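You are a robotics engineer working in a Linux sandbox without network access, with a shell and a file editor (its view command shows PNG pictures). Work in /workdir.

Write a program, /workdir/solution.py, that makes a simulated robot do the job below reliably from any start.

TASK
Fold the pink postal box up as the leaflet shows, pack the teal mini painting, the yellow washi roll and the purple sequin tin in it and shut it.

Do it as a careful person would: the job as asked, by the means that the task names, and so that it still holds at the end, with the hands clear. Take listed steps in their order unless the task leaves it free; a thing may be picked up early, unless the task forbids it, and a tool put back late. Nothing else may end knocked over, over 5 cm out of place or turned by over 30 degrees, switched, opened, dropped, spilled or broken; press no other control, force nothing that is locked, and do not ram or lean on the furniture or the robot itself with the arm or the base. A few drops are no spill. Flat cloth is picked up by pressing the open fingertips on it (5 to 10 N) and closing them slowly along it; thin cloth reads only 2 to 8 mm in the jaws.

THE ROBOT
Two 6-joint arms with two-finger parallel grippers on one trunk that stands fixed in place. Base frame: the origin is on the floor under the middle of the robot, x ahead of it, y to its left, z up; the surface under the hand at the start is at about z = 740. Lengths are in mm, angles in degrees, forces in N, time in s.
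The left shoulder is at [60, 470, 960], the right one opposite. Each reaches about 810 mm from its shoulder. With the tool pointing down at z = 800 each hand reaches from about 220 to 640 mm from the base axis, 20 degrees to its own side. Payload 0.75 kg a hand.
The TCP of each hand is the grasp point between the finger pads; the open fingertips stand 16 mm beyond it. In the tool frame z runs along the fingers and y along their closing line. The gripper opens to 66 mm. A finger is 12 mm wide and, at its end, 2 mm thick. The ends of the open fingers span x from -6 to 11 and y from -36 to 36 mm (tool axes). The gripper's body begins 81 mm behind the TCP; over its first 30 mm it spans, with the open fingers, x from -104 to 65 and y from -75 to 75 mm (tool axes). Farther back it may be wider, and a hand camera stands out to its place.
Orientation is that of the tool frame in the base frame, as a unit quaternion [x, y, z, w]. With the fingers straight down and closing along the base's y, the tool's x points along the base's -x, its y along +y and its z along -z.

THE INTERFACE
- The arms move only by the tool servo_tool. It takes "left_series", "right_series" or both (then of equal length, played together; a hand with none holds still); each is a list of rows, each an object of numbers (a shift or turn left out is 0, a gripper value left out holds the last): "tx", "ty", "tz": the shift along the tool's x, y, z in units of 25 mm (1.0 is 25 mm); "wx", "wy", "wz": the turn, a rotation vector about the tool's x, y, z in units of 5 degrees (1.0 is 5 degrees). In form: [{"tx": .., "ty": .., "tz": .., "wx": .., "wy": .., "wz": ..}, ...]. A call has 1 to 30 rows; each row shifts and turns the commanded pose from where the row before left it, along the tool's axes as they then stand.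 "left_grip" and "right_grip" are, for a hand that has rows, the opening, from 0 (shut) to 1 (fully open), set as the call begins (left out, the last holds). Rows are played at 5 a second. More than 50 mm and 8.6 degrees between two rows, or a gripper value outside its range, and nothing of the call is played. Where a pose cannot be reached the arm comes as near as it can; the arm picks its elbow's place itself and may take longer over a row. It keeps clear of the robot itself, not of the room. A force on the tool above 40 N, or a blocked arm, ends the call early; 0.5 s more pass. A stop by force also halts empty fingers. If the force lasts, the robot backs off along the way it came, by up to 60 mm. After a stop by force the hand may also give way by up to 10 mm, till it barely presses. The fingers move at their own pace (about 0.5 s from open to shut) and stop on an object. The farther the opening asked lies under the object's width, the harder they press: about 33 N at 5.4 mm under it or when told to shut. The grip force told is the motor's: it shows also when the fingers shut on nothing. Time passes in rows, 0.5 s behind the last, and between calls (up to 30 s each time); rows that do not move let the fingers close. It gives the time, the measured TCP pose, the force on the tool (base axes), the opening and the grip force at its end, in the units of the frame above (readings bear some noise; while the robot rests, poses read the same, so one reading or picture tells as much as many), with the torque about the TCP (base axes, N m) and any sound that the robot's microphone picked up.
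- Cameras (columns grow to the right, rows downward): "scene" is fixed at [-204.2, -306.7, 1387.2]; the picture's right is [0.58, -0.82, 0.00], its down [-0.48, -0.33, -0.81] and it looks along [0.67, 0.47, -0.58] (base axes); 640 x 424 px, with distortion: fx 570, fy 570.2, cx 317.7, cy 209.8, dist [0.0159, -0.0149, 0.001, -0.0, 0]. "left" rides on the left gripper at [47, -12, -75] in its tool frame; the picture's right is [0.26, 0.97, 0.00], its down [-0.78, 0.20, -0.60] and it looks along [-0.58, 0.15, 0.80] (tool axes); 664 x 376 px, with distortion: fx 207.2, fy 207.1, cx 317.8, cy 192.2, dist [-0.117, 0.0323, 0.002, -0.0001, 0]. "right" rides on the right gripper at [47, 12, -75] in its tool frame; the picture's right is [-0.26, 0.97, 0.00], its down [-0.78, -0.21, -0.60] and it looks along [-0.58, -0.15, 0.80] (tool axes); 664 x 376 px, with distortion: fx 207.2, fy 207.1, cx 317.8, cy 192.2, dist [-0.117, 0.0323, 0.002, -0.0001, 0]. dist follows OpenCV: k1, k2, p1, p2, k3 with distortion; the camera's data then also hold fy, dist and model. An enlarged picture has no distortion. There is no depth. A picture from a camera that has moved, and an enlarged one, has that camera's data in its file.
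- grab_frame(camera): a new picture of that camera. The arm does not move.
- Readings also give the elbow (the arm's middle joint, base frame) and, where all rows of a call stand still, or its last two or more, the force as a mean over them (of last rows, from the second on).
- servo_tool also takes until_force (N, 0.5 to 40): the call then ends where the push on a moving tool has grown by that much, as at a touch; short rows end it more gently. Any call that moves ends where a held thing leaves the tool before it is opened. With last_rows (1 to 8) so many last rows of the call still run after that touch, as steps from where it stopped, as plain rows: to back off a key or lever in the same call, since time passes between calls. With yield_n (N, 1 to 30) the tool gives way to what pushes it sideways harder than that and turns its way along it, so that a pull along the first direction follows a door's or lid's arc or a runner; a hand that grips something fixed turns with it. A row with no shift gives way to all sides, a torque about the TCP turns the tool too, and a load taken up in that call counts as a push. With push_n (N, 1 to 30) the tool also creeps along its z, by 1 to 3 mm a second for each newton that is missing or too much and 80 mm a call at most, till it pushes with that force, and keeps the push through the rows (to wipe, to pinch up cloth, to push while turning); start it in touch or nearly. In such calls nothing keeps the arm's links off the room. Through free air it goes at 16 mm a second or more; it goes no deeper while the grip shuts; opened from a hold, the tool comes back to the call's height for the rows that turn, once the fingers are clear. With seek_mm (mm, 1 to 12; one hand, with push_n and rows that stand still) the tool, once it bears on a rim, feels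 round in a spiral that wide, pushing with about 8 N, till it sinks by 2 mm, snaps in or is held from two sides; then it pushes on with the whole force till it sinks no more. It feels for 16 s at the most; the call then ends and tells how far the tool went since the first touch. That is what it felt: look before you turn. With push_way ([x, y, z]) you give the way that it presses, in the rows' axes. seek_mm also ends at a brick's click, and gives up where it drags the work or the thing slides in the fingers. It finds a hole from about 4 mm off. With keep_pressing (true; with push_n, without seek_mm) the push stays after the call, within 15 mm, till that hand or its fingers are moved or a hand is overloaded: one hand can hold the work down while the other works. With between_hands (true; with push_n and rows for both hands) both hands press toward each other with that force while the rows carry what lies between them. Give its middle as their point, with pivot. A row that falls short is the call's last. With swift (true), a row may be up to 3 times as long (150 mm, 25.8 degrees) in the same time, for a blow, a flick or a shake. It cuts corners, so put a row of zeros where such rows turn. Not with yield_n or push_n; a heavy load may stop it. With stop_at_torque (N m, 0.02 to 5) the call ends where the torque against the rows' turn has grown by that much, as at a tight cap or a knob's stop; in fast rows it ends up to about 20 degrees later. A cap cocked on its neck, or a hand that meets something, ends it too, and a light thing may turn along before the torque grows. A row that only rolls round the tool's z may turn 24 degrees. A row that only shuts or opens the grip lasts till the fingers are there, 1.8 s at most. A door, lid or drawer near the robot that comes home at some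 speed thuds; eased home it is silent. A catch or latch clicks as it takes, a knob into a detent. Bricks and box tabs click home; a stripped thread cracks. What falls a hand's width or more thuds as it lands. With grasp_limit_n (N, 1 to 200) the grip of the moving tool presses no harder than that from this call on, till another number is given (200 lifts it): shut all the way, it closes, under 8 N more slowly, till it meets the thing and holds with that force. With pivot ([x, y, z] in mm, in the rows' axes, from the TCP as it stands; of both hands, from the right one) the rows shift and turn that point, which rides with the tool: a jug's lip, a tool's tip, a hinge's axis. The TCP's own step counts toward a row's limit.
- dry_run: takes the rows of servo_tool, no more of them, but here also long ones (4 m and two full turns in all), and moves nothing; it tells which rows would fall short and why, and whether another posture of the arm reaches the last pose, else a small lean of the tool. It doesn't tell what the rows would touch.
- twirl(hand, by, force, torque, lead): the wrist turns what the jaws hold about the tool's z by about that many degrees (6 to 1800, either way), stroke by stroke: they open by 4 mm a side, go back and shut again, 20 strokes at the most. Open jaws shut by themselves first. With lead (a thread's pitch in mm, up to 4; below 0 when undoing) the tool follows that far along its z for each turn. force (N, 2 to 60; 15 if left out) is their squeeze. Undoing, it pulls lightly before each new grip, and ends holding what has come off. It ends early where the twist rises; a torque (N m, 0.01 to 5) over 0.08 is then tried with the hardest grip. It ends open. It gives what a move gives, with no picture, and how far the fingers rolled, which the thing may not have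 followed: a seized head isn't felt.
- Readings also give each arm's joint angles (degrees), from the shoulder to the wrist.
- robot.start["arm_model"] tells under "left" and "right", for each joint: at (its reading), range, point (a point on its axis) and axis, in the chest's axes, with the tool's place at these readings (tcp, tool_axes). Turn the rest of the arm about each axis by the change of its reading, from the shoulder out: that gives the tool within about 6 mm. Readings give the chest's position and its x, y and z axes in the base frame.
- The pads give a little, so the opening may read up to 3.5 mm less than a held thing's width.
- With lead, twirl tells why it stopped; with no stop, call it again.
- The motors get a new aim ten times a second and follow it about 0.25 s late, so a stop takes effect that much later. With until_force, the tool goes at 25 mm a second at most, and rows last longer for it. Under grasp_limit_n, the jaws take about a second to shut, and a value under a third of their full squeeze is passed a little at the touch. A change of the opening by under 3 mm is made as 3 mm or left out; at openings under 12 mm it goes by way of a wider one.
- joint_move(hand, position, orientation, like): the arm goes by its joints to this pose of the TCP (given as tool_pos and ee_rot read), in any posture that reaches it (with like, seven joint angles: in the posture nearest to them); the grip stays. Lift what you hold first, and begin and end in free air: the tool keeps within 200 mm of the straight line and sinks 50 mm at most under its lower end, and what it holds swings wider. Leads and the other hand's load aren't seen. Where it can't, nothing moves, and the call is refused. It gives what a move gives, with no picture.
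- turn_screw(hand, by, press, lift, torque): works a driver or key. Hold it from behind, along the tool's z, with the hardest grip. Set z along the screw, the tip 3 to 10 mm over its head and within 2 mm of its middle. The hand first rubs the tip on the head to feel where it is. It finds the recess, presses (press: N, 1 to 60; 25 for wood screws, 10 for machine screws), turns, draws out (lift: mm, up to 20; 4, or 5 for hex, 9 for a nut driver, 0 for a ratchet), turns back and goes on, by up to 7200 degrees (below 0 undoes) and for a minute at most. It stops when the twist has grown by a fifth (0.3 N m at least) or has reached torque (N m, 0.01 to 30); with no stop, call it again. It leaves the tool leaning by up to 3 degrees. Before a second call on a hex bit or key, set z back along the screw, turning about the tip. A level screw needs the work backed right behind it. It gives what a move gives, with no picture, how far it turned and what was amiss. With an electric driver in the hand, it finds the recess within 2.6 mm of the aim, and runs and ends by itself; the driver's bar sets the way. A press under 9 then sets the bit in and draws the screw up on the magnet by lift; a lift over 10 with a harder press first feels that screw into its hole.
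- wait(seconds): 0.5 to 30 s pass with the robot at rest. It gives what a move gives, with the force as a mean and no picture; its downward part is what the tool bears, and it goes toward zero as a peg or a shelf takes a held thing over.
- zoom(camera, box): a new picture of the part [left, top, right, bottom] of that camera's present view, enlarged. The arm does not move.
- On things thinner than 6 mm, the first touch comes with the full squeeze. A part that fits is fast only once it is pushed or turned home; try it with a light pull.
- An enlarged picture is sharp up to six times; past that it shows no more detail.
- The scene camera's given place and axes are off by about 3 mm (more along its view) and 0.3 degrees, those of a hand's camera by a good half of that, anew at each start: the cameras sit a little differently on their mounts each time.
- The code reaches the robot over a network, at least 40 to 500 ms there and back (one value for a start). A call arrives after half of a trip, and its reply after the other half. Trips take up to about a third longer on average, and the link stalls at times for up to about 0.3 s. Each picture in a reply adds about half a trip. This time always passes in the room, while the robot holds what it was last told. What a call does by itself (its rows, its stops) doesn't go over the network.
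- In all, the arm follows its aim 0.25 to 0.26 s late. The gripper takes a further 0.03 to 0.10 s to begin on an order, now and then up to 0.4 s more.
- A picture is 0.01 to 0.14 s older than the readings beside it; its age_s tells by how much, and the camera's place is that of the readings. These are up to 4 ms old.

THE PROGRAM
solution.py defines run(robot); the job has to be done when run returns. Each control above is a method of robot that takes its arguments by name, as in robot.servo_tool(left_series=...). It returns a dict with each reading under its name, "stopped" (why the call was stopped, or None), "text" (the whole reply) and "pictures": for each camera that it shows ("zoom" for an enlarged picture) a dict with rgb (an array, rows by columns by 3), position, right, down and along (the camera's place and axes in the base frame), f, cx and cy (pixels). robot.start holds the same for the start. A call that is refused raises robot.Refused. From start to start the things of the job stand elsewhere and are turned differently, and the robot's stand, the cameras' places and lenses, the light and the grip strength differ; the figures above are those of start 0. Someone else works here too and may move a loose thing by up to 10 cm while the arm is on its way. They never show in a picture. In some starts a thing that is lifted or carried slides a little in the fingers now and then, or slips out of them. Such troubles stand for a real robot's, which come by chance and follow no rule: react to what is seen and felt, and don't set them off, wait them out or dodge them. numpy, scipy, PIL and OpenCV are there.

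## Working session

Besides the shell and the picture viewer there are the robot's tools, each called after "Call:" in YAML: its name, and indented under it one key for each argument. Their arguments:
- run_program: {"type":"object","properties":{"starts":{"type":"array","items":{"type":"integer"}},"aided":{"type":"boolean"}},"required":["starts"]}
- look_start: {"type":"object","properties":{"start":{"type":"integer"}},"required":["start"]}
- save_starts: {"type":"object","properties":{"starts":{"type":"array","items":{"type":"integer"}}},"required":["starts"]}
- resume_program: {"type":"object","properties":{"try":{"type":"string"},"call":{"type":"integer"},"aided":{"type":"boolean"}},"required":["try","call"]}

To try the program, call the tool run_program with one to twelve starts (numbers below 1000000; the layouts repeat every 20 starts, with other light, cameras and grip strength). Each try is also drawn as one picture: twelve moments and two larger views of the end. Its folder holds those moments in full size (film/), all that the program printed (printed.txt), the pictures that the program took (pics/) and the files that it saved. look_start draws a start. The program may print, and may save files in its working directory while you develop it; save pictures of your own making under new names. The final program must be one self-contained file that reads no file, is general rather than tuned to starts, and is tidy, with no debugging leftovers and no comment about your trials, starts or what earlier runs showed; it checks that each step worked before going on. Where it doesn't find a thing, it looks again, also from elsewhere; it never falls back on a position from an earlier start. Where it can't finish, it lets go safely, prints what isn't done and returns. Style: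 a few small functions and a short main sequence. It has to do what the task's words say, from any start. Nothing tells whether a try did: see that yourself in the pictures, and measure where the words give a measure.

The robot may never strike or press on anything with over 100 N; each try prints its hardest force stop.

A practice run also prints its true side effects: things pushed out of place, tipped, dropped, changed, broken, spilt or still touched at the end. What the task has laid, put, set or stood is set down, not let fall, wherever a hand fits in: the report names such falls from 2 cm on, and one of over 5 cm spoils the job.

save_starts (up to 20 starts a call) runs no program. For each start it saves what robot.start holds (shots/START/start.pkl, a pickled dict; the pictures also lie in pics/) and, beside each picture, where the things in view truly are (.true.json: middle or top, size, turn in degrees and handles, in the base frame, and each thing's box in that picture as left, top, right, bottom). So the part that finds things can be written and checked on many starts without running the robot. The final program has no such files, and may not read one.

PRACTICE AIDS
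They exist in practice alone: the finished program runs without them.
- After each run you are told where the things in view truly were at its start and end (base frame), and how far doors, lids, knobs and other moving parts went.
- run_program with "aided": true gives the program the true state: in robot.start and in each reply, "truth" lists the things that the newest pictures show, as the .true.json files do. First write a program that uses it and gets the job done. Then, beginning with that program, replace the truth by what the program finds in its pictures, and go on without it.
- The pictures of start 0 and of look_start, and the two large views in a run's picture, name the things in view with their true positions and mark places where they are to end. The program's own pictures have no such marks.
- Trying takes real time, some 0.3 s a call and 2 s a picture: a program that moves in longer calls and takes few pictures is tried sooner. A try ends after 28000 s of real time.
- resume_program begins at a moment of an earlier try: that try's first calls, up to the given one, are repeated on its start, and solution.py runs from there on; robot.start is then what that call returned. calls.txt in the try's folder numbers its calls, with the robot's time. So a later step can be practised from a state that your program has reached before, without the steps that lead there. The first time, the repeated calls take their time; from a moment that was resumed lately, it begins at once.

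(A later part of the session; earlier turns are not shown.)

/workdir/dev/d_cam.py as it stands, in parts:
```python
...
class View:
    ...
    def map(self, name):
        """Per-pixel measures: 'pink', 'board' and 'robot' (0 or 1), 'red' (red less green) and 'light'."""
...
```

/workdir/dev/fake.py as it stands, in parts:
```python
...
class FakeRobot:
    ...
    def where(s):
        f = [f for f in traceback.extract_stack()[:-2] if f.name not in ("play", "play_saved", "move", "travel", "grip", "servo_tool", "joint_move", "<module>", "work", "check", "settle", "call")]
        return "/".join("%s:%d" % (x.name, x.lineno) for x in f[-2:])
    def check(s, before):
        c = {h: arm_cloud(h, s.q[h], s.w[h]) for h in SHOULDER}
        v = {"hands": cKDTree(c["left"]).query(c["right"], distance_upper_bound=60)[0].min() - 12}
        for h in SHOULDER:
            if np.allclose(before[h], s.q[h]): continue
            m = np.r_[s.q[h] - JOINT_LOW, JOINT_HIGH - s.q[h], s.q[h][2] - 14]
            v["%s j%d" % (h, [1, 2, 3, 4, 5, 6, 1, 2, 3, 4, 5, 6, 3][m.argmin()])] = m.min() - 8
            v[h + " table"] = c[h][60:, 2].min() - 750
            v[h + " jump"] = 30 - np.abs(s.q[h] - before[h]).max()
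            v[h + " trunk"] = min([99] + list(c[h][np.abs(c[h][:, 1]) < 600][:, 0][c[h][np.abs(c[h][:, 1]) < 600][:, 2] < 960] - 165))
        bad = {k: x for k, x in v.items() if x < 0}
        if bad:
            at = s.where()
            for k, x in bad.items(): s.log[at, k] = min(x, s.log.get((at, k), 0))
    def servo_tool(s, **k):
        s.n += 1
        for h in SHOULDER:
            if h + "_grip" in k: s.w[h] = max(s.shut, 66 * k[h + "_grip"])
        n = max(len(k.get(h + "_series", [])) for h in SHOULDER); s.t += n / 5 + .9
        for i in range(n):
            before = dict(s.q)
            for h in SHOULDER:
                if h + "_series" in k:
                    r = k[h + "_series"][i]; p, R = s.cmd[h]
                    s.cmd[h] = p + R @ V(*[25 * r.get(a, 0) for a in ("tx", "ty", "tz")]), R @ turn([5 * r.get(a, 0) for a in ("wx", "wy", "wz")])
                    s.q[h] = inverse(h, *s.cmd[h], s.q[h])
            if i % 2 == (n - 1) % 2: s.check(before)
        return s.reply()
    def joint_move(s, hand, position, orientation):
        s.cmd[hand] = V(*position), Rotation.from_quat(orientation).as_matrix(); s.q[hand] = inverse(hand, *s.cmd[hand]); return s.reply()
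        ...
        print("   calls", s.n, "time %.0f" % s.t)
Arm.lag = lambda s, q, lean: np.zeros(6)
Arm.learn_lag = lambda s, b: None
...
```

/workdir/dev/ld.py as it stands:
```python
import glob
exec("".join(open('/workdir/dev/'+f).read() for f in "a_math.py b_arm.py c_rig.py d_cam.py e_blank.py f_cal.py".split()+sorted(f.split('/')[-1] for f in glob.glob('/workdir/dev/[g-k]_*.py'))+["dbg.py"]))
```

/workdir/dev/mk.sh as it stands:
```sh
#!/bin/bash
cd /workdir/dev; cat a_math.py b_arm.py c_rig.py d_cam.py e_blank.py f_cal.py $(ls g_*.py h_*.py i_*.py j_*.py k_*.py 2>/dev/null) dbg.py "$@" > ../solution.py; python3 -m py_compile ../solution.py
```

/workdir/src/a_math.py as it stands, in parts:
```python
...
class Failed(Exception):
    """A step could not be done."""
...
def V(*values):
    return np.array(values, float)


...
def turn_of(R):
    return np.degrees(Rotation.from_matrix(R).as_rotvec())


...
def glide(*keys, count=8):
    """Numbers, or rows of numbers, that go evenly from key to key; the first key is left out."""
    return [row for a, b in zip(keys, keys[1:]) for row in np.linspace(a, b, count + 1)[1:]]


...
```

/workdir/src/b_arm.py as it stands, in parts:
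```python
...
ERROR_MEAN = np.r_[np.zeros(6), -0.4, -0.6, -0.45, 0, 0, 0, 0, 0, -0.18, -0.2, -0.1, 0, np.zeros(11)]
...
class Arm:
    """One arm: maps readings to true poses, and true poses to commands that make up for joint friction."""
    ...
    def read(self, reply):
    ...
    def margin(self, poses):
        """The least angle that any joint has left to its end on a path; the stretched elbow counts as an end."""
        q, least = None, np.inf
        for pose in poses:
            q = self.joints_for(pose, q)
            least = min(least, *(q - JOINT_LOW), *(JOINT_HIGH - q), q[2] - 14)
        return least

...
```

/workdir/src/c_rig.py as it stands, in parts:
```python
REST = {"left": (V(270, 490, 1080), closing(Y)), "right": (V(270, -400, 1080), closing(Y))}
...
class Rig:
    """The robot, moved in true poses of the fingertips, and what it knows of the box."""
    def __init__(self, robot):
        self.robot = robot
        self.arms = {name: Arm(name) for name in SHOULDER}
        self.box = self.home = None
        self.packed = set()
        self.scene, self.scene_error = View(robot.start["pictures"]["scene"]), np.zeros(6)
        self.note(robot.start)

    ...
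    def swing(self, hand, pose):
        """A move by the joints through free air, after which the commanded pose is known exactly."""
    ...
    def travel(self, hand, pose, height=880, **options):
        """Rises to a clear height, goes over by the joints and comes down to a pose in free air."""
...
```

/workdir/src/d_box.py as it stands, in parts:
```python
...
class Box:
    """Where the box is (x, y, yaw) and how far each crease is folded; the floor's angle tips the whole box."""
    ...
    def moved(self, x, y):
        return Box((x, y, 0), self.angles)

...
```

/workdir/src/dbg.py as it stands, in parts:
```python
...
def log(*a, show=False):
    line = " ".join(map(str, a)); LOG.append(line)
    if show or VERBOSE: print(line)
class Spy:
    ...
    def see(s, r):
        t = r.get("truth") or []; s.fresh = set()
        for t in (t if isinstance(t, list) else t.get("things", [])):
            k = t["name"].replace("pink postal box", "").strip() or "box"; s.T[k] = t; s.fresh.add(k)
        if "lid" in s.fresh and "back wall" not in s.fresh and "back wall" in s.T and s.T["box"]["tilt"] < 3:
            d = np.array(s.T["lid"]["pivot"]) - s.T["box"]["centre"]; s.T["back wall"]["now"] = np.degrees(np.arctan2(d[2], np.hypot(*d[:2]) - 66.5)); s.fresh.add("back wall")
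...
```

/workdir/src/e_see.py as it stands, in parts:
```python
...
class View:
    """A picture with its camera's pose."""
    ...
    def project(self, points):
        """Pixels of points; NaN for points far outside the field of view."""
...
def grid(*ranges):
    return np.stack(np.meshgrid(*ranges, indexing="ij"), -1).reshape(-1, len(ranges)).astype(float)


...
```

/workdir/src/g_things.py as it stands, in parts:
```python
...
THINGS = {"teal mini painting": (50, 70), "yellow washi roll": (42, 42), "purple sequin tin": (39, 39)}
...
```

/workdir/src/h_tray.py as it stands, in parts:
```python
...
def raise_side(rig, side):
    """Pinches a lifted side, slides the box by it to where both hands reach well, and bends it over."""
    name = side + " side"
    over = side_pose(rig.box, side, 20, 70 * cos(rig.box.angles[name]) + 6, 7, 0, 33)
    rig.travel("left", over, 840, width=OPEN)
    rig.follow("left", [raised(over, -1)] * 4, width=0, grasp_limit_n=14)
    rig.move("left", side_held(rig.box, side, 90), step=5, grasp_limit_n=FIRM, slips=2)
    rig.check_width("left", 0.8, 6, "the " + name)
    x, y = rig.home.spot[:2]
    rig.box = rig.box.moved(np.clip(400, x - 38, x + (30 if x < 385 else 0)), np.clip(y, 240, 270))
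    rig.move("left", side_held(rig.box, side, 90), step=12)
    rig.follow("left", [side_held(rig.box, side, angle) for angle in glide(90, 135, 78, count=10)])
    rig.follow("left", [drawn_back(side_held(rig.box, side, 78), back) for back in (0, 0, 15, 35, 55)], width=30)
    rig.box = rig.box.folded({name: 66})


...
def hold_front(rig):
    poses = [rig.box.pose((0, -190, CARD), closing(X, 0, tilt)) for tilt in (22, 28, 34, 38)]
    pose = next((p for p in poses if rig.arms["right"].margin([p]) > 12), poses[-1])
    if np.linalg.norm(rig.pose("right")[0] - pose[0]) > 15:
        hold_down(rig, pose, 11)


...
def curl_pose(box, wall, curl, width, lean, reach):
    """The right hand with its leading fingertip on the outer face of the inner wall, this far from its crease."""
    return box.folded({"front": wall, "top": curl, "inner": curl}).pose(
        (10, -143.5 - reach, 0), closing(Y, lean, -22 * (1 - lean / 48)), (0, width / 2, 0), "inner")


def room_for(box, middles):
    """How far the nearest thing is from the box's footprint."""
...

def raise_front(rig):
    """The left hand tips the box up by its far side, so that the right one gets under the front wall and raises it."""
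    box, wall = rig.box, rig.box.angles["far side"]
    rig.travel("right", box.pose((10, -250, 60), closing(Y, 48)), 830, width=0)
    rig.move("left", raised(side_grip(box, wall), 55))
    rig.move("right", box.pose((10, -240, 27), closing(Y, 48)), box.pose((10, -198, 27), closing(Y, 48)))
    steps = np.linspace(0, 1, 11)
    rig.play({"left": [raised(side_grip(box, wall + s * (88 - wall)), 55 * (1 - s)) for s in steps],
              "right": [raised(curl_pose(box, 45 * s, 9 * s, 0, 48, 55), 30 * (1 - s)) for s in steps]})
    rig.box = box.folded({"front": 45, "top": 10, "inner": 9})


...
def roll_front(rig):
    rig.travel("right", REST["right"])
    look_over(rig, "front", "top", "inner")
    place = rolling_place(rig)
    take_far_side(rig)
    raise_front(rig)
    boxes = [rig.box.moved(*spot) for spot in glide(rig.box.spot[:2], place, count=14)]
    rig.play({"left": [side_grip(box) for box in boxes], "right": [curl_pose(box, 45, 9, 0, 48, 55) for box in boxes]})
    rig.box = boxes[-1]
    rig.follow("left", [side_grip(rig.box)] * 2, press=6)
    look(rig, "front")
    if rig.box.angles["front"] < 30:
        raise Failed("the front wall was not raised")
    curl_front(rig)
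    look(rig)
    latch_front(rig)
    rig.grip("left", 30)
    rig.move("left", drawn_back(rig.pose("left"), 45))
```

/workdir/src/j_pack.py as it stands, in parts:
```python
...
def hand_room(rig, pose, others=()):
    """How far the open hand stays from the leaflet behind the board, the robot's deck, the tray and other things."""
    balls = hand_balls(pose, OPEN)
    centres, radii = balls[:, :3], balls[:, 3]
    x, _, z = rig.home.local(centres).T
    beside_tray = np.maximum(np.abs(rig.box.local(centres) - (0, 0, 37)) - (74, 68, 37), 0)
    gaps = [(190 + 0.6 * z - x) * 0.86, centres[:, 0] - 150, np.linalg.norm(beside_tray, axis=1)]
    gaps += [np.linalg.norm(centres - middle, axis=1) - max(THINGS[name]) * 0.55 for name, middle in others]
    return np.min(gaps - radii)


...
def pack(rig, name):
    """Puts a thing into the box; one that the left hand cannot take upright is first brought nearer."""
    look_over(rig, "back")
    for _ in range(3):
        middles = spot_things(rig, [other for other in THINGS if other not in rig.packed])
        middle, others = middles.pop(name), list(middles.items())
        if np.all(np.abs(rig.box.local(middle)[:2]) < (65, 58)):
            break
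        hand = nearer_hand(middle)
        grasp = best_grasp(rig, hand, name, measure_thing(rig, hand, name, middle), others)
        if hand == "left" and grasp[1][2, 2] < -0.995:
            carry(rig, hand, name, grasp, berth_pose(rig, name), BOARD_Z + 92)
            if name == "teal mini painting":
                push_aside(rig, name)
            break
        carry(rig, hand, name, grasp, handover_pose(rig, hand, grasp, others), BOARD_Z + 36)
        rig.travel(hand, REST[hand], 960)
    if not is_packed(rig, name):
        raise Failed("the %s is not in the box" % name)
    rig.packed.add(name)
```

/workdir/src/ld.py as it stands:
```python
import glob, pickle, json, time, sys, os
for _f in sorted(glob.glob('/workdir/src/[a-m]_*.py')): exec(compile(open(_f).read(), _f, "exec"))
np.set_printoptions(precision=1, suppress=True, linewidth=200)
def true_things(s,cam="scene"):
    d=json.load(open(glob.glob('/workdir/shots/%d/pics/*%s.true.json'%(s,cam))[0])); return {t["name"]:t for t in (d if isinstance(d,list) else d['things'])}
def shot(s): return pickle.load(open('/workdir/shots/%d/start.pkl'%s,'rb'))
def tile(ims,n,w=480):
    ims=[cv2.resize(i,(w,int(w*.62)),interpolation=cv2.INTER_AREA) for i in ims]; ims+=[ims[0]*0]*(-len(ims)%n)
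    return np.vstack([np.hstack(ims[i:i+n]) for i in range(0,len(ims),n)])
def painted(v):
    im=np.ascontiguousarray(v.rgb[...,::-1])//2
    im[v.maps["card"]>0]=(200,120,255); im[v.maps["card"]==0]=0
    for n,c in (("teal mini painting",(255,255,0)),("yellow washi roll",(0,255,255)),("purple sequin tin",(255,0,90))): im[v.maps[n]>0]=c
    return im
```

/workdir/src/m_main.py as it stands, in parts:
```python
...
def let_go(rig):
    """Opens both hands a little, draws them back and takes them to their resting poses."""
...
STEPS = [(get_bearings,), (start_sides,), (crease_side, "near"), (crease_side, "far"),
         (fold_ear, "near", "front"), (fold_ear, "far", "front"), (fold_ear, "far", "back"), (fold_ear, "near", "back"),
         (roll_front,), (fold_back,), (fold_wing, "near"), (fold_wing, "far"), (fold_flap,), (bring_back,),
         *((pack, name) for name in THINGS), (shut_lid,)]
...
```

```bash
    LOOKS.append(dict(n=rig.robot.n, views=[thin(v) for v in views], box=(box.spot, box.angles), loose=loose, true=true and (true.spot, true.angles), fresh=rig.robot.fresh))
    got = _fit_box(views, box, loose)
    if true: log("[%d]   LOOK" % rig.robot.n, got.spot, "err", got.spot - true.spot, " ".join("%s=%.0f(%+.0f)" % (SHORT.get(k, k), a, a - true.angles[k]) for k, a in got.angles.items() if k in loose or abs(a - true.angles[k]) > 5))
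    else: log("[%d]   LOOK" % rig.robot.n, got.spot, " ".join("%s=%.0f" % (SHORT.get(k, k), got.angles[k]) for k in loose))
    return got
_fit_thing = fit_thing
def fit_thing(views, name, middle):
    rig = RIG[0]; t = rig.robot.T.get(name); true = t and V(*to_own(rig, t["centre"]), t["yaw"])
    LOOKS.append(dict(n=rig.robot.n, views=[thin(v) for v in views], name=name, middle=middle, true=true))
    got = _fit_thing(views, name, middle)
    log("[%d]   THING" % rig.robot.n, name, got, *([] if not t else ["err", got[:3] - true[:3], round((got[3] - true[3] + 90) % 180 - 90)])); return got
_cal = Arm.calibrate
def cal(self, s):
    r = _cal(self, s)
    if len(s) > 2: log("   CAL", self.name, len(s), "%.2f" % r, self.error[:6], self.error[18:21])
    return r
Arm.calibrate = cal
STATES = {}; RIG = [None]
def state_of(rig):
    pack_ = lambda v: ("box", v.spot, v.angles) if isinstance(v, Box) else v
    return pickle.dumps({"arms": {h: dict(a.__dict__) for h, a in rig.arms.items()}, "n": rig.robot.n, "T": rig.robot.T, "scene": dict(rig.scene.__dict__, maps=None, rgb=rig.scene.rgb[..., :0]),
          "rig": {k: pack_(v) for k, v in rig.__dict__.items() if k not in ("arms", "robot", "reply", "scene")}})
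def load(robot, run, step):
    st = pickle.loads(pickle.load(open("/workdir/runs/%s/states.pkl" % run, "rb"))[step])
    rig = Rig.__new__(Rig); rig.robot = Spy(robot, st["n"], st["T"]); rig.arms = {h: Arm(h) for h in SHOULDER}; rig.reply = robot.start
    for h, a in rig.arms.items(): a.__dict__.update(st["arms"][h])
    rig.__dict__.update({k: Box(*v[1:]) if isinstance(v, tuple) and v and isinstance(v[0], str) and v[0] == "box" else v for k, v in st["rig"].items()})
    rig.scene = View.__new__(View); rig.scene.__dict__.update(st["scene"])
    return rig
SNAPS = []
def snap(rig, label="", hand=None, r=150):
    v = rig.picture(hand) if hand else rig.close_up(rig.box.at(grid((-r, r), (-r, r), (0, 120))))
    im = np.ascontiguousarray(v.rgb[..., ::-1]); cv2.putText(im, "%d %s" % (rig.robot.n, label), (5, 22), 0, .7, (0, 255, 255), 2)
    SNAPS.append(cv2.resize(im, (480, 317), interpolation=cv2.INTER_AREA)); n = 3 if len(SNAPS) <= 9 else 4
    ims = SNAPS + [SNAPS[0] * 0] * (-len(SNAPS) % n)
    cv2.imwrite("sheet.png", np.vstack([np.hstack(ims[i:i + n]) for i in range(0, len(ims), n)]))
def run(robot):
    rig = RIG[0] = load(robot, *FROM) if FROM else Rig(Spy(robot)); rig.robot.rig = rig; marks = []
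    try:
        for k, (step, *details) in enumerate(STEPS):
            if FROM and k < FROM[1]: continue
            STATES[k] = state_of(rig); marks.append("%d:%d" % (k, rig.robot.n))
            if k >= UNTIL: break
            log("STEP", k, step.__name__, *details, "call", rig.robot.n, "clock", rig.reply["clock"])
            for i in range(TRIES):
                try: step(rig, *details); break
                except (Failed, robot.Refused) as e:
                    f = [f for f in traceback.extract_tb(e.__traceback__) if f.name not in ("play", "follow", "move", "grip", "check_stop", "check_width", "run")]
                    log("FAILED [%d] step" % rig.robot.n, k, *details, "/".join("%s:%d" % (x.name, x.lineno) for x in f), str(e)[:110], show=True); snap(rig, step.__name__); snap(rig, "", "left"); snap(rig, "", "right")
                    if i + 1 < TRIES: let_go(rig)
            else: break
            if k == 0 and "box" in rig.robot.T: true_box(rig)
        else: let_go(rig); snap(rig, "end", r=110); log("DONE", show=True)
    except Exception: print("".join(l[:200] for l in traceback.format_exc().splitlines(True)[-9:] if "^^^" not in l))
    finally:
        pickle.dump(STATES, open("states.pkl", "wb")); pickle.dump(LOOKS, open("looks.pkl", "wb")); open("log.txt", "w").write("\n".join(LOG) + "\n")
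        print("steps", *marks, "END call", rig.robot.n, "real %.0f s" % (time.time() - T0))
EOF
cat > mk.sh <<'EOF'
#!/bin/bash
# mk.sh final | mk.sh 'settings'
cd /workdir/src
if [ "$1" = final ]; then cat [a-m]_*.py > ../solution.py; else (cat [a-m]_*.py dbg.py; echo "$1"; [ -n "$2" ] && cat "$2") > ../solution.py; fi
python3 -m py_compile ../solution.py
EOF
chmod +x mk.sh; ./mk.sh ""; wc -l ../solution.py
```

```text
1504 ../solution.py
```

```bash
cd /workdir/src && wc -l *.py | tail -20; cat > dry.py <<'EOF'
exec(open('ld.py').read())
src=open('../dev/fake.py').read(); exec(src[:src.index("Arm.lag = ")].replace("def joint_move(s, hand, position, orientation)","def joint_move(s, hand, position, orientation, like=None)").replace('"play_saved"','"follow", "bend", "take", "release", "hold_down"').replace("f[-2:]","f[-1:]")
  .replace('''            v[h + " jump"]''','''            v[h + " leaflet"] = (s.home[0] + 180 + 0.6 * (c[h][:, 2] - 740) - c[h][:, 0]).min(); v[h + " wall"] = s.home[1] + 600 - c[h][:, 1].max()
            v[h + " jump"]'''))
Arm.lag = lambda s, q, lean: np.zeros(6)
Arm.learn_lag = lambda s, b: None
STIFFNESS = STIFFNESS * 1e3; ERROR_MEAN=ERROR_MEAN*0
Rig.check_width=lambda *a: None
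Rig.picture=Rig.view=lambda *a: None
def look(rig,*loose): pass
def spot_things(rig,names): return {n:W[n][:3].copy() for n in names}
def fit_thing(views,name,middle): return W[name].copy()
def spot_thing(rig,views,name): return W[name][:3]
_carry=carry
def carry(rig,hand,name,grasp,goal,height):
    _carry(rig,hand,name,grasp,goal,height); d=turn_of(goal[1]@grasp[1].T)[2]; W[name]=V(*goal[0][:2],756,W[name][3]+d)
    INFO.append("%s%s t%.0f/%.0f>%d,%d"%(hand[0].upper(),name[0],np.degrees(np.arccos(-grasp[1][2,2])),np.degrees(np.arcsin(grasp[1][2,1])),*goal[0][:2]))
_rp=rolling_place
def rolling_place(rig):
    r=_rp(rig); INFO.append("ears %s roll %s"%(rig.box.spot[:2],V(*r))); return r
for s in map(int,sys.argv[1:]):
    T=true_things(s); b=T["pink postal box"]; W={n:V(*t["centre"],t["yaw"]) for n in THINGS for t in [T.get(n) or true_things(s,"right").get(n) or true_things(s+20)[n]]}; INFO=[]
    robot=FakeRobot(); robot.home=b["centre"]; robot.start["pictures"]=shot(s)["pictures"]; rig=Rig(robot); rig.box=rig.home=Box((*b["centre"][:2],b["yaw"]))
    for h in REST: rig.swing(h,REST[h])
    try:
        for step,*d in STEPS[1:]: step(rig,*d)
        let_go(rig)
    except Failed as e: INFO.append("FAILED %s %s"%(step.__name__,e))
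    print(s,rig.home.spot,*INFO); print("    ","; ".join("%s %s %d"%(at,k,x) for (at,k),x in robot.log.items() if x<-1.5),"| t",int(robot.t))
EOF
(python3 dry.py 0 1 2 3 4 5 6 7 8 9 > /tmp/d1 2>&1 &  python3 dry.py 10 11 12 13 14 15 16 17 18 19 > /tmp/d2 2>&1; wait); cat /tmp/d1 /tmp/d2
```

```text
  144 a_math.py
  135 b_arm.py
  111 c_rig.py
  123 d_box.py
  134 dbg.py
  168 e_see.py
   71 f_cal.py
   62 g_things.py
  243 h_tray.py
  138 i_lid.py
  128 j_pack.py
   14 ld.py
   46 m_main.py
    8 t1.py
 1525 total
0 [420. 243.   0.] ears [400. 243.] roll [420.  65.] Rt t0/0>285,60 Lt t0/0>378,224 Ly t0/0>390,251 Rp t0/0>285,-20 Lp t0/0>438,223
     lift_side:39 left table -9; fold_ear:122 hands -3; fold_ear:124 hands -8; fold_back:56 left jump -7; fold_wing:69 left j6 -6; pack:125 right j3 -10 | t 805
1 [405. 175.   0.] ears [400. 240.] roll [390.  65.] Rt t4/-2>280,0 Lt t0/0>378,224 Ry t0/0>280,-20 Ly t0/0>390,251 Rp t20/0>280,20 Lp t0/0>438,223
     lift_side:39 left table -9; fold_ear:122 hands -3; fold_ear:124 hands -8; fold_back:53 left trunk -2; fold_back:56 left jump -18; fold_back:57 left trunk -3; look_over:167 left trunk -3; fold_wing:69 left trunk -2; fold_wing:70 left trunk -4; fold_wing:71 left trunk -7 | t 831
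2 [464. 196.   0.] ears [426. 240.] roll [395.  65.] Rt t12/-11>329,20 Lt t0/0>378,224 Ly t36/2>349,20 Ly t0/0>390,251 Rp t0/0>329,-20 Lp t0/0>438,223
     lift_side:39 left j2 -1; lift_side:39 left table -9; fold_back:56 left jump -16; fold_wing:71 left trunk -2 | t 848
3 [406. 126.  -1.] ears [400. 240.] roll [395.  65.] Rt t0/0>280,-20 Lt t0/0>378,224 Ry t0/0>280,-20 Ly t0/0>390,251 Rp t0/0>280,-20 Lp t0/0>438,223
     lift_side:39 left table -9; fold_ear:122 hands -3; fold_ear:124 hands -8; fold_back:56 left jump -16; fold_wing:71 left trunk -2 | t 834
4 [457. 131.   0.] ears [419. 240.] roll [395.  65.] Rt t0/0>322,-20 Lt t0/0>378,224 Ry t16/2>322,20 Ly t0/0>390,251 Rp t0/0>322,-20 Lp t0/0>438,223
     lift_side:39 left j2 -6; lift_side:39 left table -9; fold_back:56 left jump -16; fold_wing:71 left trunk -2 | t 833
5 [455. 266.  -1.] ears [417. 266.] roll [360. 125.] Rt t0/0>320,60 Lt t0/0>378,224 Ly t0/0>390,251 Rp t0/0>320,-20 Lp t0/0>438,223
     lift_side:39 left table -9; fold_back:53 left trunk -32; fold_back:54 left trunk -15; fold_back:56 left trunk -31; fold_back:56 left jump -5; fold_back:57 left trunk -33; look_over:167 left trunk -33; fold_wing:69 left trunk -32; fold_wing:70 left trunk -34; fold_wing:71 left trunk -37; carry:66 right j2 -2; carry:68 right j2 -3; carry:70 right j2 -2; pack:125 right j3 -10 | t 803
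6 [456.  88.   0.] ears [418. 240.] roll [395.  65.] Rt t0/0>321,-20 Lt t0/0>378,192 Ry t12/-1>321,0 Ly t0/0>390,219 Rp t0/0>321,-20 Lp t0/0>438,191
     lift_side:39 left j2 -13; lift_side:39 left table -9; lift_side:42 left j2 -4; fold_back:56 left jump -16; fold_wing:71 left trunk -2 | t 832
7 [407. 137.  -1.] ears [400. 240.] roll [395.  65.] Rt t0/0>280,-20 Lt t0/0>378,224 Ry t0/0>280,-20 Ly t0/0>390,251 Rp t0/0>280,-20 Lp t0/0>438,223
     lift_side:39 left table -9; fold_ear:122 hands -3; fold_ear:124 hands -8; fold_back:56 left jump -16; fold_wing:71 left trunk -2 | t 829
8 [405. 254.   0.] ears [400. 254.] roll [395.  65.] Rt t0/0>280,-20 Lt t0/0>378,224 Ry t0/0>280,-20 Ly t0/0>390,251 Rp t0/0>280,-20 Lp t0/0>438,223
     lift_side:39 left table -9; fold_back:56 left jump -16; fold_wing:71 left trunk -2 | t 833
9 [360. 220.  -1.] ears [390. 240.] roll [395.  65.] Rt t0/0>280,-20 Lt t0/0>338,224 Ry t0/0>280,-20 Ly t0/0>350,251 Rp t0/0>280,-20 Lp t0/0>398,223
     lift_side:39 left table -9; fold_ear:122 hands -3; fold_ear:124 hands -8; fold_back:56 left jump -16; fold_wing:71 left trunk -2; fold_wing:69 left leaflet -3 | t 832
10 [358. 238.   2.] ears [388. 240.] roll [390. 110.] Rt t0/0>300,-20 Lt t0/0>338,224 Ry t0/0>280,-20 Ly t0/0>350,251 Rp t0/0>280,-20 Lp t0/0>398,223
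     lift_side:39 left table -9; fold_ear:122 hands -3; fold_ear:124 hands -8; fold_back:53 left trunk -2; fold_back:56 left jump -2; fold_back:57 left trunk -3; look_over:167 left trunk -3; fold_wing:69 left trunk -2; fold_wing:70 left trunk -4; fold_wing:71 left trunk -7 | t 839
11 [357. 182.   0.] ears [387. 240.] roll [395.  65.] Rt t0/0>280,-20 Lt t0/0>338,224 Ry t0/0>280,-20 Ly t0/0>350,251 Rp t0/0>280,-20 Lp t0/0>398,223
     lift_side:39 left table -9; fold_ear:122 hands -3; fold_ear:124 hands -8; fold_back:56 left jump -16; fold_wing:71 left trunk -2; fold_wing:69 left leaflet -6 | t 843
12 [413.  68.  -1.] ears [400. 240.] roll [395.  65.] Rt t0/0>280,-20 Lt t0/0>378,172 Ry t0/0>280,-20 Ly t0/0>390,199 Rp t0/0>280,-20 Lp t0/0>438,171
     lift_side:39 left j2 -6; lift_side:39 left table -9; fold_ear:122 hands -3; fold_ear:124 hands -8; fold_back:56 left jump -16; fold_wing:71 left trunk -2 | t 835
13 [404. 235.   1.] ears [400. 240.] roll [395. 100.] Rt t0/0>280,-20 Lt t0/0>378,224 Ly t8/0>280,60 Ly t0/0>390,251 Rp t0/0>280,-20 Lp t0/0>438,223
     lift_side:39 left table -9; fold_ear:122 hands -3; fold_ear:124 hands -8; fold_back:56 left jump -4; fold_wing:71 left trunk -2 | t 829
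14 [399. 179.   0.] ears [399. 240.] roll [395.  65.] Rt t0/0>280,-20 Lt t0/0>377,224 Ry t0/0>280,-20 Ly t0/0>389,251 Rp t12/-7>300,0 Lp t0/0>437,223
     lift_side:39 left table -9; fold_ear:122 hands -3; fold_ear:124 hands -8; fold_back:56 left jump -16; fold_wing:71 left trunk -2 | t 841
15 [420.  93.   0.] ears [400. 240.] roll [395.  65.] Rt t0/0>285,-20 Lt t0/0>378,197 Ry t0/0>285,-20 Ly t0/0>390,224 Rp t0/0>285,-20 Lp t0/0>438,196
     lift_side:39 left j2 -3; lift_side:39 left table -9; fold_ear:122 hands -3; fold_ear:124 hands -8; fold_back:56 left jump -16; fold_wing:71 left trunk -2 | t 829
16 [406. 261.   0.] FAILED roll_front there is no room to roll the front wall in
     lift_side:39 left table -9 | t 301
17 [350. 184.   0.] ears [380. 240.] roll [395.  65.] Rt t0/0>280,0 Lt t0/0>338,224 Ry t0/0>280,0 Ly t0/0>350,251 Rp t0/0>280,-20 Lp t0/0>398,223
     lift_side:39 left table -9; fold_ear:122 hands -3; fold_ear:124 hands -8; fold_back:56 left jump -16; fold_wing:71 left trunk -2; fold_wing:69 left leaflet -13; fold_wing:71 left leaflet -4 | t 844
18 [453. 237.   1.] ears [415. 240.] roll [395.  80.] Rt t0/0>318,40 Lt t0/0>378,224 Ry t12/1>318,40 Ly t0/0>390,251 Rp t0/0>318,-20 Lp t0/0>438,223
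     lift_side:39 left table -9; fold_back:56 left jump -11; fold_wing:71 left trunk -2; pack:125 right j3 -10 | t 828
19 [370. 293.   0.] ears [400. 270.] roll [345.  90.] Rt t4/-4>300,0 Lt t0/0>348,224 Ly t16/0>280,20 Ly t0/0>360,251 Lp t0/0>408,223
     lift_side:39 left jump -1; lift_side:39 left table -9; fold_back:53 left trunk -47; fold_back:53 left j3 -2; fold_back:54 left trunk -30; fold_back:56 left trunk -46; fold_back:56 left jump -18; fold_back:57 left j3 -3; fold_back:57 left trunk -48; look_over:167 left trunk -48; fold_wing:69 left trunk -47; fold_wing:69 left j3 -3; fold_wing:70 left j3 -2; fold_wing:70 left trunk -49; fold_wing:71 left j3 -2; fold_wing:71 left trunk -52 | t 817
```

```bash
cd /workdir/src && cat > t2.py <<'EOF'
exec(open('ld.py').read())
ims=[]
for s in (32,29,20,21,31,24):
    v=View(shot(s)["pictures"]["scene"]); im=np.ascontiguousarray((255*(v.rgb[...,::-1]/255.)**.55).astype(np.uint8))
    for (x,z),c in (((165,760),(0,0,255)),((165,820),(0,255,0)),((165,880),(255,0,0)),((120,820),(0,255,255))):
        p=v.project([(x,y,z) for y in range(-500,501,25)])
        for q in p[np.isfinite(p[:,0])]: cv2.circle(im,tuple(q.astype(int)),1,c,-1)
    ims.append(im)
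cv2.imwrite('/tmp/a.png',tile(ims,3,640))
EOF
python3 t2.py
```

```text
(no output)
```

View /tmp/a.png

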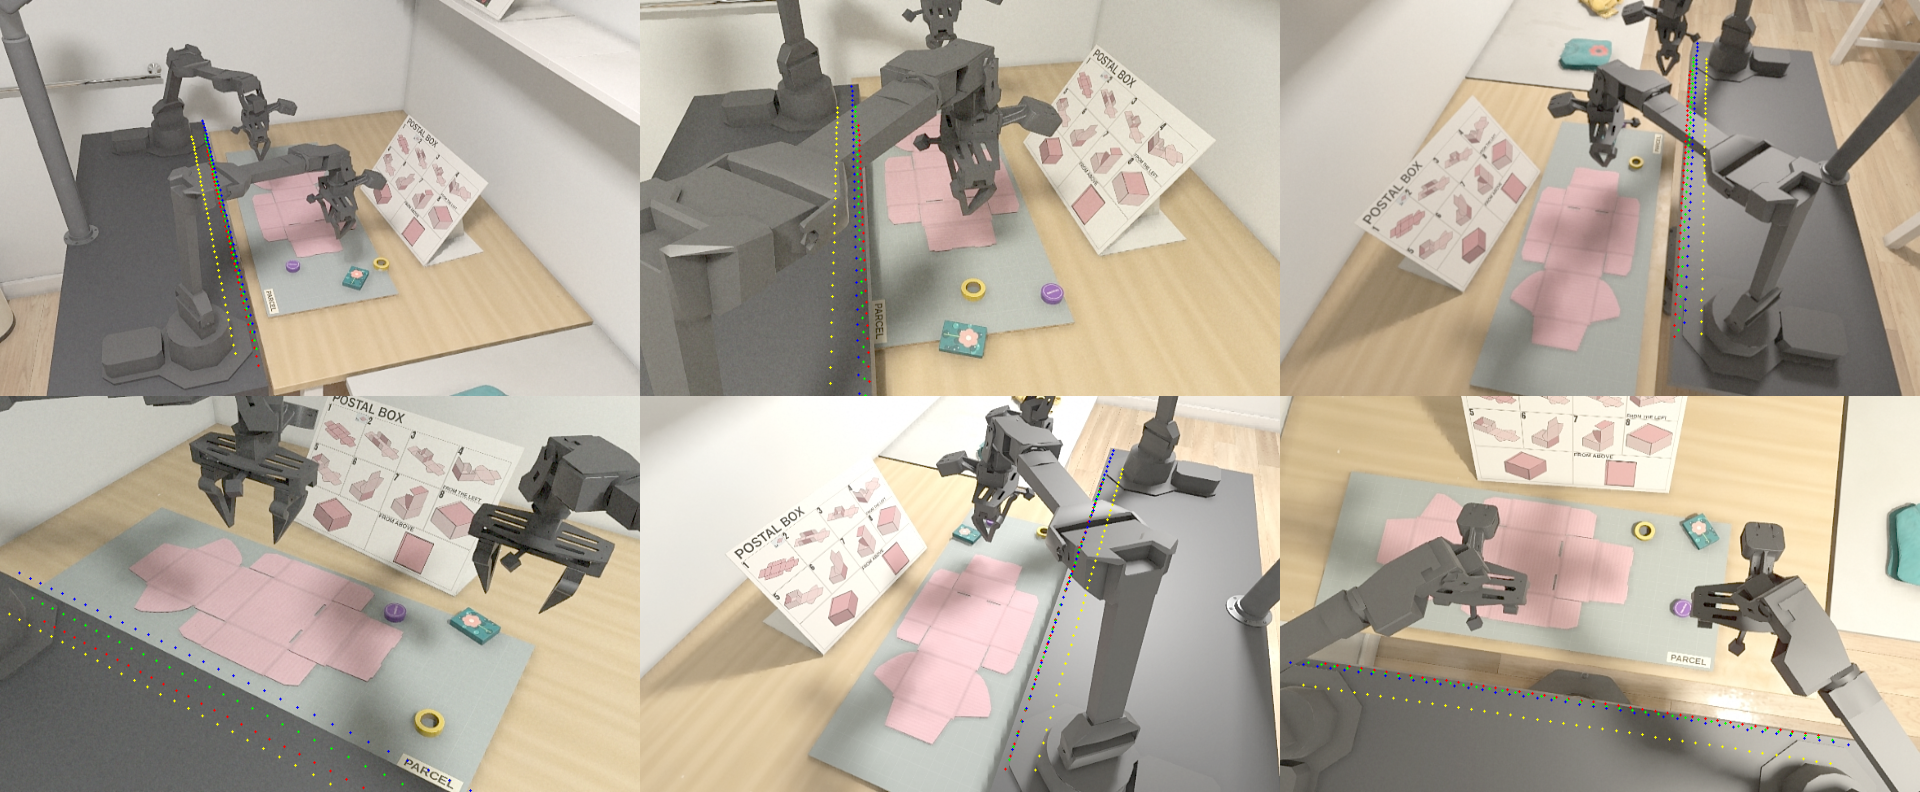

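```bash
cd /workdir/src && python3 - <<'EOF'
s=open('../dev/fake.py').read()
s=s[:s.index("Arm.lag = ")].replace("def joint_move(s, hand, position, orientation)","def joint_move(s, hand, position, orientation, like=None)").replace('"play_saved"','"follow", "bend", "take", "release", "hold_down"').replace("f[-2:]","f[-1:]")
a=s.index('            v[h + " trunk"]'); b=s.index("        bad = ")
s=s[:a]+'''            v[h + " deck"] = np.maximum(c[h][:, 0] - 185, c[h][:, 2] - 835).min() - 10
            v[h + " leaflet"] = (s.home[0] + 180 + 0.6 * (c[h][:, 2] - 740) - c[h][:, 0]).min(); v[h + " wall"] = s.home[1] + 600 - c[h][:, 1].max()
'''+s[b:]
s=s.replace('''s.w[h] = max(s.shut, 66 * k[h + "_grip"])''','''s.w[h] = max({7: 64, 15: 42}.get(k.get("grasp_limit_n"), 2), 66 * k[h + "_grip"])''')
open('zfake.py','w').write(s)
s=open('dry.py').read()
a=s.index("src=open"); b=s.index("Arm.lag = lambda")
open('dry.py','w').write(s[:a]+"exec(open('zfake.py').read())\n"+s[b:])
s=open('j_pack.py').read()
s=s.replace("centres[:, 0] - 150,","np.maximum(centres[:, 0] - 185, centres[:, 2] - 835),\n           ")
open('j_pack.py','w').write(s)
s=open('h_tray.py').read()
s=s.replace("for tilt in (22, 28, 34, 38)]","for tilt in (29, 34, 38)]")
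a=s.index("def rolling_place"); b=s.index("def raise_front")
s=s[:a]+'''def way_to_roll(rig):
    """The box's states on a way past the things to a place where the right hand reaches the front wall well."""
    middles, here = spot_things(rig, THINGS), rig.box.spot[:2]
    for x, y in sorted(grid(range(330, 431, 5), range(50, 141, 5)), key=lambda spot: np.hypot(spot[0] - 395, spot[1] - 65)):
        boxes = [rig.box.moved(*spot) for spot in glide(here, (x, here[1] - 20), count=3) + glide((x, here[1] - 20), (x, y), count=12)]
        if (min(room_for(box, middles) for box in boxes[2:]) > 8
                and rig.arms["right"].margin([curl_pose(boxes[-1], 90, 90, 0, 0, -20)]) > 10):
            return [box.spot[:2] for box in boxes]
    raise Failed("there is no room to roll the front wall in")


'''+s[b:]
s=s.replace("place = rolling_place(rig)","way = way_to_roll(rig)").replace("for spot in glide(rig.box.spot[:2], place, count=14)]","for spot in way]").replace("The box's states on a way past","A way for the box past")
open('h_tray.py','w').write(s)
s=open('dry.py').read()
s=s.replace("rolling_place","way_to_roll").replace("V(*r)","r[-1]")
open('dry.py','w').write(s)
s=open('j_pack.py').read()
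s=s.replace("        rig.travel(hand, REST[hand], 960)\n","        rig.travel(hand, REST[hand], 830)\n")
open('j_pack.py','w').write(s)
EOF
cat > dryall.sh <<'EOF'
(python3 dry.py ${1:-0 1 2 3 4 5 6 7 8 9} > /tmp/d1 2>&1 &  python3 dry.py ${2:-10 11 12 13 14 15 16 17 18 19} > /tmp/d2 2>&1; wait); cat /tmp/d1 /tmp/d2
EOF
bash dryall.sh "0 2 4 5 6 9" "10 12 16 17 18 19"
```

```text
0 [420. 243.   0.] ears [400. 243.] roll [420.  65.] Rt t0/0>285,60 Lt t0/0>378,224 Ly t0/0>390,251 Rp t0/0>285,-20 Lp t0/0>438,223
     fold_back:56 left jump -7; fold_wing:69 left j6 -6 | t 805
2 [464. 196.   0.] ears [426. 240.] roll [395.  65.] Rt t12/-11>329,0 Lt t0/0>378,224 Ly t36/2>329,0 Ly t0/0>390,251 Rp t0/0>329,-20 Lp t0/0>438,223
     fold_back:56 left jump -16; fold_wing:70 left deck -3 | t 840
4 [457. 131.   0.] ears [419. 240.] roll [395.  65.] Rt t0/0>322,-20 Lt t0/0>378,224 Ry t16/2>322,20 Ly t0/0>390,251 Rp t0/0>322,-20 Lp t0/0>438,223
     fold_back:56 left jump -16; fold_wing:70 left deck -3 | t 829
5 [455. 266.  -1.] ears [417. 266.] roll [370. 125.] Rt t0/0>320,60 Lt t0/0>378,224 Ly t0/0>390,251 Rp t0/0>320,-20 Lp t0/0>438,223
     latch_front:209 right j2 -1; fold_back:56 left jump -2; fold_wing:70 left deck -8; fold_wing:71 left deck -14; carry:67 right j2 -2; carry:69 right j2 -3; carry:71 right j2 -2 | t 802
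6 [456.  88.   0.] ears [418. 240.] roll [395.  65.] Rt t0/0>321,-20 Lt t0/0>378,192 Ry t12/-1>321,0 Ly t0/0>390,219 Rp t0/0>321,-20 Lp t0/0>438,191
     lift_side:39 left j2 -4; lift_side:42 left j2 -4; fold_back:56 left jump -16; fold_wing:70 left deck -3 | t 831
9 [360. 220.  -1.] ears [390. 240.] roll [395.  65.] Rt t0/0>280,-20 Lt t0/0>338,224 Ry t0/0>280,-20 Ly t0/0>350,251 Rp t0/0>280,-20 Lp t0/0>398,223
     lift_side:30 left deck -1; fold_back:56 left jump -16; fold_wing:70 left deck -3; fold_wing:69 left leaflet -3 | t 830
10 [358. 238.   2.] ears [388. 240.] roll [395. 110.] Rt t0/0>320,0 Lt t0/0>338,224 Ry t0/0>280,-20 Ly t0/0>350,251 Rp t0/0>280,-20 Lp t0/0>398,223
     lift_side:29 left deck -2; lift_side:30 left deck -3; lift_side:32 left deck -2; fold_back:56 left jump -1; fold_wing:70 left deck -3; fold_wing:69 left leaflet -5 | t 841
12 [413.  68.  -1.] ears [400. 240.] roll [395.  65.] Rt t0/0>280,-20 Lt t0/0>378,172 Ry t0/0>300,-20 Ly t0/0>390,199 Rp t0/0>280,-20 Lp t0/0>438,171
     fold_back:56 left jump -16; fold_wing:70 left deck -3 | t 829
16 [406. 261.   0.] ears [400. 261.] roll [420.  95.] Rt t20/-1>280,-20 Lt t0/0>378,224 Ly t0/0>390,251 Rp t0/0>280,-20 Lp t0/0>438,223
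     fold_wing:69 left j6 -4 | t 802
17 [350. 184.   0.] ears [380. 240.] roll [395.  65.] Rt t0/0>320,0 Lt t0/0>338,224 Ry t0/0>320,0 Ly t0/0>350,251 Rp t0/0>280,-20 Lp t0/0>398,223
     lift_side:29 left deck -5; lift_side:30 left deck -10; lift_side:32 left deck -9; fold_back:56 left jump -16; fold_wing:70 left deck -3; fold_wing:69 left leaflet -13; fold_wing:71 left leaflet -4 | t 839
18 [453. 237.   1.] ears [415. 240.] roll [395.  80.] Rt t0/0>318,40 Lt t0/0>378,224 Ry t12/1>318,40 Ly t0/0>390,251 Rp t0/0>318,-20 Lp t0/0>438,223
     fold_back:56 left jump -11; fold_wing:70 left deck -3 | t 824
19 [370. 293.   0.] ears [400. 270.] roll [370.  75.] Rt t4/-4>320,0 Lt t0/0>348,224 Ly t16/0>320,20 Ly t0/0>360,251 Lp t0/0>408,223
     fold_back:56 left jump -21; fold_wing:70 left deck -8; fold_wing:71 left deck -14 | t 808
```

```bash
cd /workdir/src && sed -i 's/x + (30 if x < 385 else 0)/x + (42 if x < 385 else 0)/' h_tray.py && ./mk.sh "UNTIL=2; VERBOSE=False"
```

```text
(no output)
```

Call:
run_program:
  starts: [6,17]
  aided: true

```text
start 6: the program ran to its end; ended at 4 s after 3 calls; force stops 0; side effects: none; picture: runs/071_start6/film.png
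truly, at the start (base frame, mm): pink postal box middle [456.0, 88.0, 749.0], turned 0.0 degrees; teal mini painting middle [528.0, -248.0, 756.0], turned -18.0 degrees; pink postal box inside top [456.0, 90.0, 751.0], turned 0.0 degrees; yellow washi roll middle [607.0, -195.0, 756.0], turned 98.0 degrees; purple sequin tin middle [344.0, -131.0, 756.0], turned -107.0 degrees; pink postal box inner wall middle [455.0, -90.0, 749.0], turned to 0.0 degrees (shut 90.0, open 0.0); pink postal box left side middle [349.0, 89.0, 749.0], turned to -0.0 degrees (shut 90.0, open 0.0); pink postal box left front ear middle [349.0, -4.0, 749.0], turned to -0.0 degrees (shut 90.0, open 0.0); pink postal box wall top middle [455.0, -52.0, 749.0], turned to 0.0 degrees (shut 90.0, open 0.0); pink postal box left back ear middle [350.0, 181.0, 749.0], turned to 0.0 degrees (shut 90.0, open 0.0); pink postal box front wall middle [455.0, -14.0, 749.0], turned to -0.0 degrees (shut 90.0, open 0.0); parcel project board middle [441.0, 95.0, 744.0], turned -90.0 degrees; pink postal box back wall middle [456.0, 190.0, 749.0], turned to -0.0 degrees (shut 90.0, open 0.0); pink postal box left lid wing middle [365.0, 290.0, 749.0], turned to 0.0 degrees (shut 90.0, open 0.0); pink postal box right front ear middle [562.0, -5.0, 749.0], turned to -0.0 degrees (shut 90.0, open 0.0); pink postal box lid middle [457.0, 286.0, 749.0], turned to -0.0 degrees (shut 90.0, open 0.0)
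truly, at the end (base frame, mm): pink postal box middle [456.0, 88.0, 749.0], turned 0.0 degrees; teal mini painting middle [528.0, -248.0, 756.0], turned -18.0 degrees; pink postal box inside top [456.0, 90.0, 751.0], turned 0.0 degrees; yellow washi roll middle [607.0, -195.0, 756.0], turned 98.0 degrees; purple sequin tin middle [344.0, -131.0, 756.0], turned -107.0 degrees; pink postal box lid flap middle [457.0, 378.0, 749.0], turned to -0.0 degrees (shut 90.0, open 0.0); pink postal box left lid wing middle [365.0, 290.0, 749.0], turned to 0.0 degrees (shut 90.0, open 0.0); pink postal box lid middle [457.0, 286.0, 749.0], turned to -0.0 degrees (shut 90.0, open 0.0)
truly, parts that move: pink postal box inner wall turns from 90 (shut) to 0 (open) degrees: 0 at the start, 0 to 0 on the way, 0 at the end; pink postal box left side turns from 90 (shut) to 0 (open) degrees: -0 at the start, -0 to -0 on the way, -0 at the end; pink postal box left front ear turns from 90 (shut) to 0 (open) degrees: -0 at the start, -0 to -0 on the way, -0 at the end; pink postal box wall top turns from 90 (shut) to 0 (open) degrees: 0 at the start, 0 to 0 on the way, 0 at the end; pink postal box left back ear turns from 90 (shut) to 0 (open) degrees: 0 at the start, 0 to 0 on the way, 0 at the end; pink postal box front wall turns from 90 (shut) to 0 (open) degrees: -0 at the start, -0 to -0 on the way, -0 at the end; pink postal box back wall turns from 90 (shut) to 0 (open) degrees: -0 at the start, -0 to -0 on the way, -0 at the end; pink postal box left lid wing turns from 90 (shut) to 0 (open) degrees: 0 at the start, 0 to 0 on the way, 0 at the end
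    self.note(self.robot.grab_frame(camera=camera))
  File "solution.py", line 300, in note
    arm.read(reply)
  File "solution.py", line 180, in read
    self.read_pose = (V(*reply[self.name + "_tool_pos"]),
KeyError: 'left_tool_pos'

steps 0:0 END call 3 real 3 s

start 17: the program ran to its end; ended at 5 s after 3 calls; force stops 0; side effects: none; picture: runs/071_start17/film.png
truly, at the start (base frame, mm): pink postal box middle [350.0, 184.0, 749.0], turned 0.0 degrees; teal mini painting middle [435.0, -219.0, 756.0], turned -100.0 degrees; pink postal box inside top [350.0, 185.0, 751.0], turned 0.0 degrees; yellow washi roll middle [511.0, -120.0, 753.0], turned -16.0 degrees; purple sequin tin middle [309.0, -106.0, 756.0], turned -25.0 degrees; parcel project board middle [335.0, 190.0, 744.0], turned -90.0 degrees; pink postal box front wall middle [349.0, 82.0, 749.0], turned to -0.0 degrees (shut 90.0, open 0.0); pink postal box left side middle [243.0, 185.0, 749.0], turned to -0.0 degrees (shut 90.0, open 0.0); pink postal box left front ear middle [243.0, 92.0, 749.0], turned to -0.0 degrees (shut 90.0, open 0.0); pink postal box wall top middle [349.0, 43.0, 749.0], turned to 0.0 degrees (shut 90.0, open 0.0); pink postal box back wall middle [351.0, 285.0, 749.0], turned to -0.0 degrees (shut 90.0, open 0.0); pink postal box right side middle [457.0, 183.0, 749.0], turned to -0.0 degrees (shut 90.0, open 0.0); pink postal box left back ear middle [244.0, 277.0, 749.0], turned to 0.0 degrees (shut 90.0, open 0.0); pink postal box right front ear middle [456.0, 90.0, 749.0], turned to -0.0 degrees (shut 90.0, open 0.0); pink postal box inner wall middle [348.0, 6.0, 749.0], turned to 0.0 degrees (shut 90.0, open 0.0); pink postal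 box right back ear middle [457.0, 276.0, 749.0], turned to 0.0 degrees (shut 90.0, open 0.0)
truly, at the end (base frame, mm): pink postal box middle [350.0, 184.0, 749.0], turned 0.0 degrees; teal mini painting middle [435.0, -219.0, 756.0], turned -100.0 degrees; pink postal box inside top [350.0, 185.0, 751.0], turned 0.0 degrees; yellow washi roll middle [511.0, -120.0, 753.0], turned -16.0 degrees; purple sequin tin middle [309.0, -106.0, 756.0], turned -25.0 degrees; pink postal box lid flap middle [352.0, 473.0, 749.0], turned to -0.0 degrees (shut 90.0, open 0.0); pink postal box left lid wing middle [260.0, 386.0, 749.0], turned to 0.0 degrees (shut 90.0, open 0.0); pink postal box lid middle [352.0, 382.0, 749.0], turned to -0.0 degrees (shut 90.0, open 0.0); pink postal box left back ear middle [244.0, 277.0, 749.0], turned to 0.0 degrees (shut 90.0, open 0.0); pink postal box back wall middle [351.0, 285.0, 749.0], turned to -0.0 degrees (shut 90.0, open 0.0); pink postal box right back ear middle [457.0, 276.0, 749.0], turned to 0.0 degrees (shut 90.0, open 0.0)
truly, parts that move: pink postal box front wall turns from 90 (shut) to 0 (open) degrees: -0 at the start, -0 to -0 on the way, -0 at the end; pink postal box left side turns from 90 (shut) to 0 (open) degrees: -0 at the start, -0 to -0 on the way, -0 at the end; pink postal box left front ear turns from 90 (shut) to 0 (open) degrees: -0 at the start, -0 to -0 on the way, -0 at the end; pink postal box wall top turns from 90 (shut) to 0 (open) degrees: 0 at the start, 0 to 0 on the way, 0 at the end; pink postal box back wall turns from 90 (shut) to 0 (open) degrees: -0 at the start, -0 to -0 on the way, -0 at the end; pink postal box right side turns from 90 (shut) to 0 (open) degrees: -0 at the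 start, -0 to -0 on the way, -0 at the end; pink postal box left back ear turns from 90 (shut) to 0 (open) degrees: 0 at the start, 0 to 0 on the way, 0 at the end; pink postal box right front ear turns from 90 (shut) to 0 (open) degrees: -0 at the start, -0 to -0 on the way, -0 at the end
    self.note(self.robot.grab_frame(camera=camera))
  File "solution.py", line 300, in note
    arm.read(reply)
  File "solution.py", line 180, in read
    self.read_pose = (V(*reply[self.name + "_tool_pos"]),
KeyError: 'left_tool_pos'

steps 0:0 END call 3 real 3 s
```

```bash
cd /workdir/runs; for d in $(ls | tail -2); do echo "## $d"; cat $d/log.txt; done
```

```text
## 071_start17
STEP 0 get_bearings call 0 clock 0.0
[1] find_box:718 | box=350,184,749,0,0 efn=-0 eff=-0 ebn=0 F=-0 T=0 I=0 B=-0 L=-0 fl=-0 wn=0 wf=0 painting=435,-219,756,-100,0 roll=511,-120,753,-16,17 tin=309,-106,756,-25,0
[2] find_box:718 | ebf=0
## 071_start6
STEP 0 get_bearings call 0 clock 0.0
[1] find_box:718 | box=456,88,749,0,0 Sn=-0 efn=-0 eff=-0 F=-0 T=0 I=0 B=0 L=-0 fl=-0 wn=0 painting=528,-248,756,-18,0 roll=607,-195,756,98,0 tin=344,-131,756,-107,0
[2] find_box:718 | 
```

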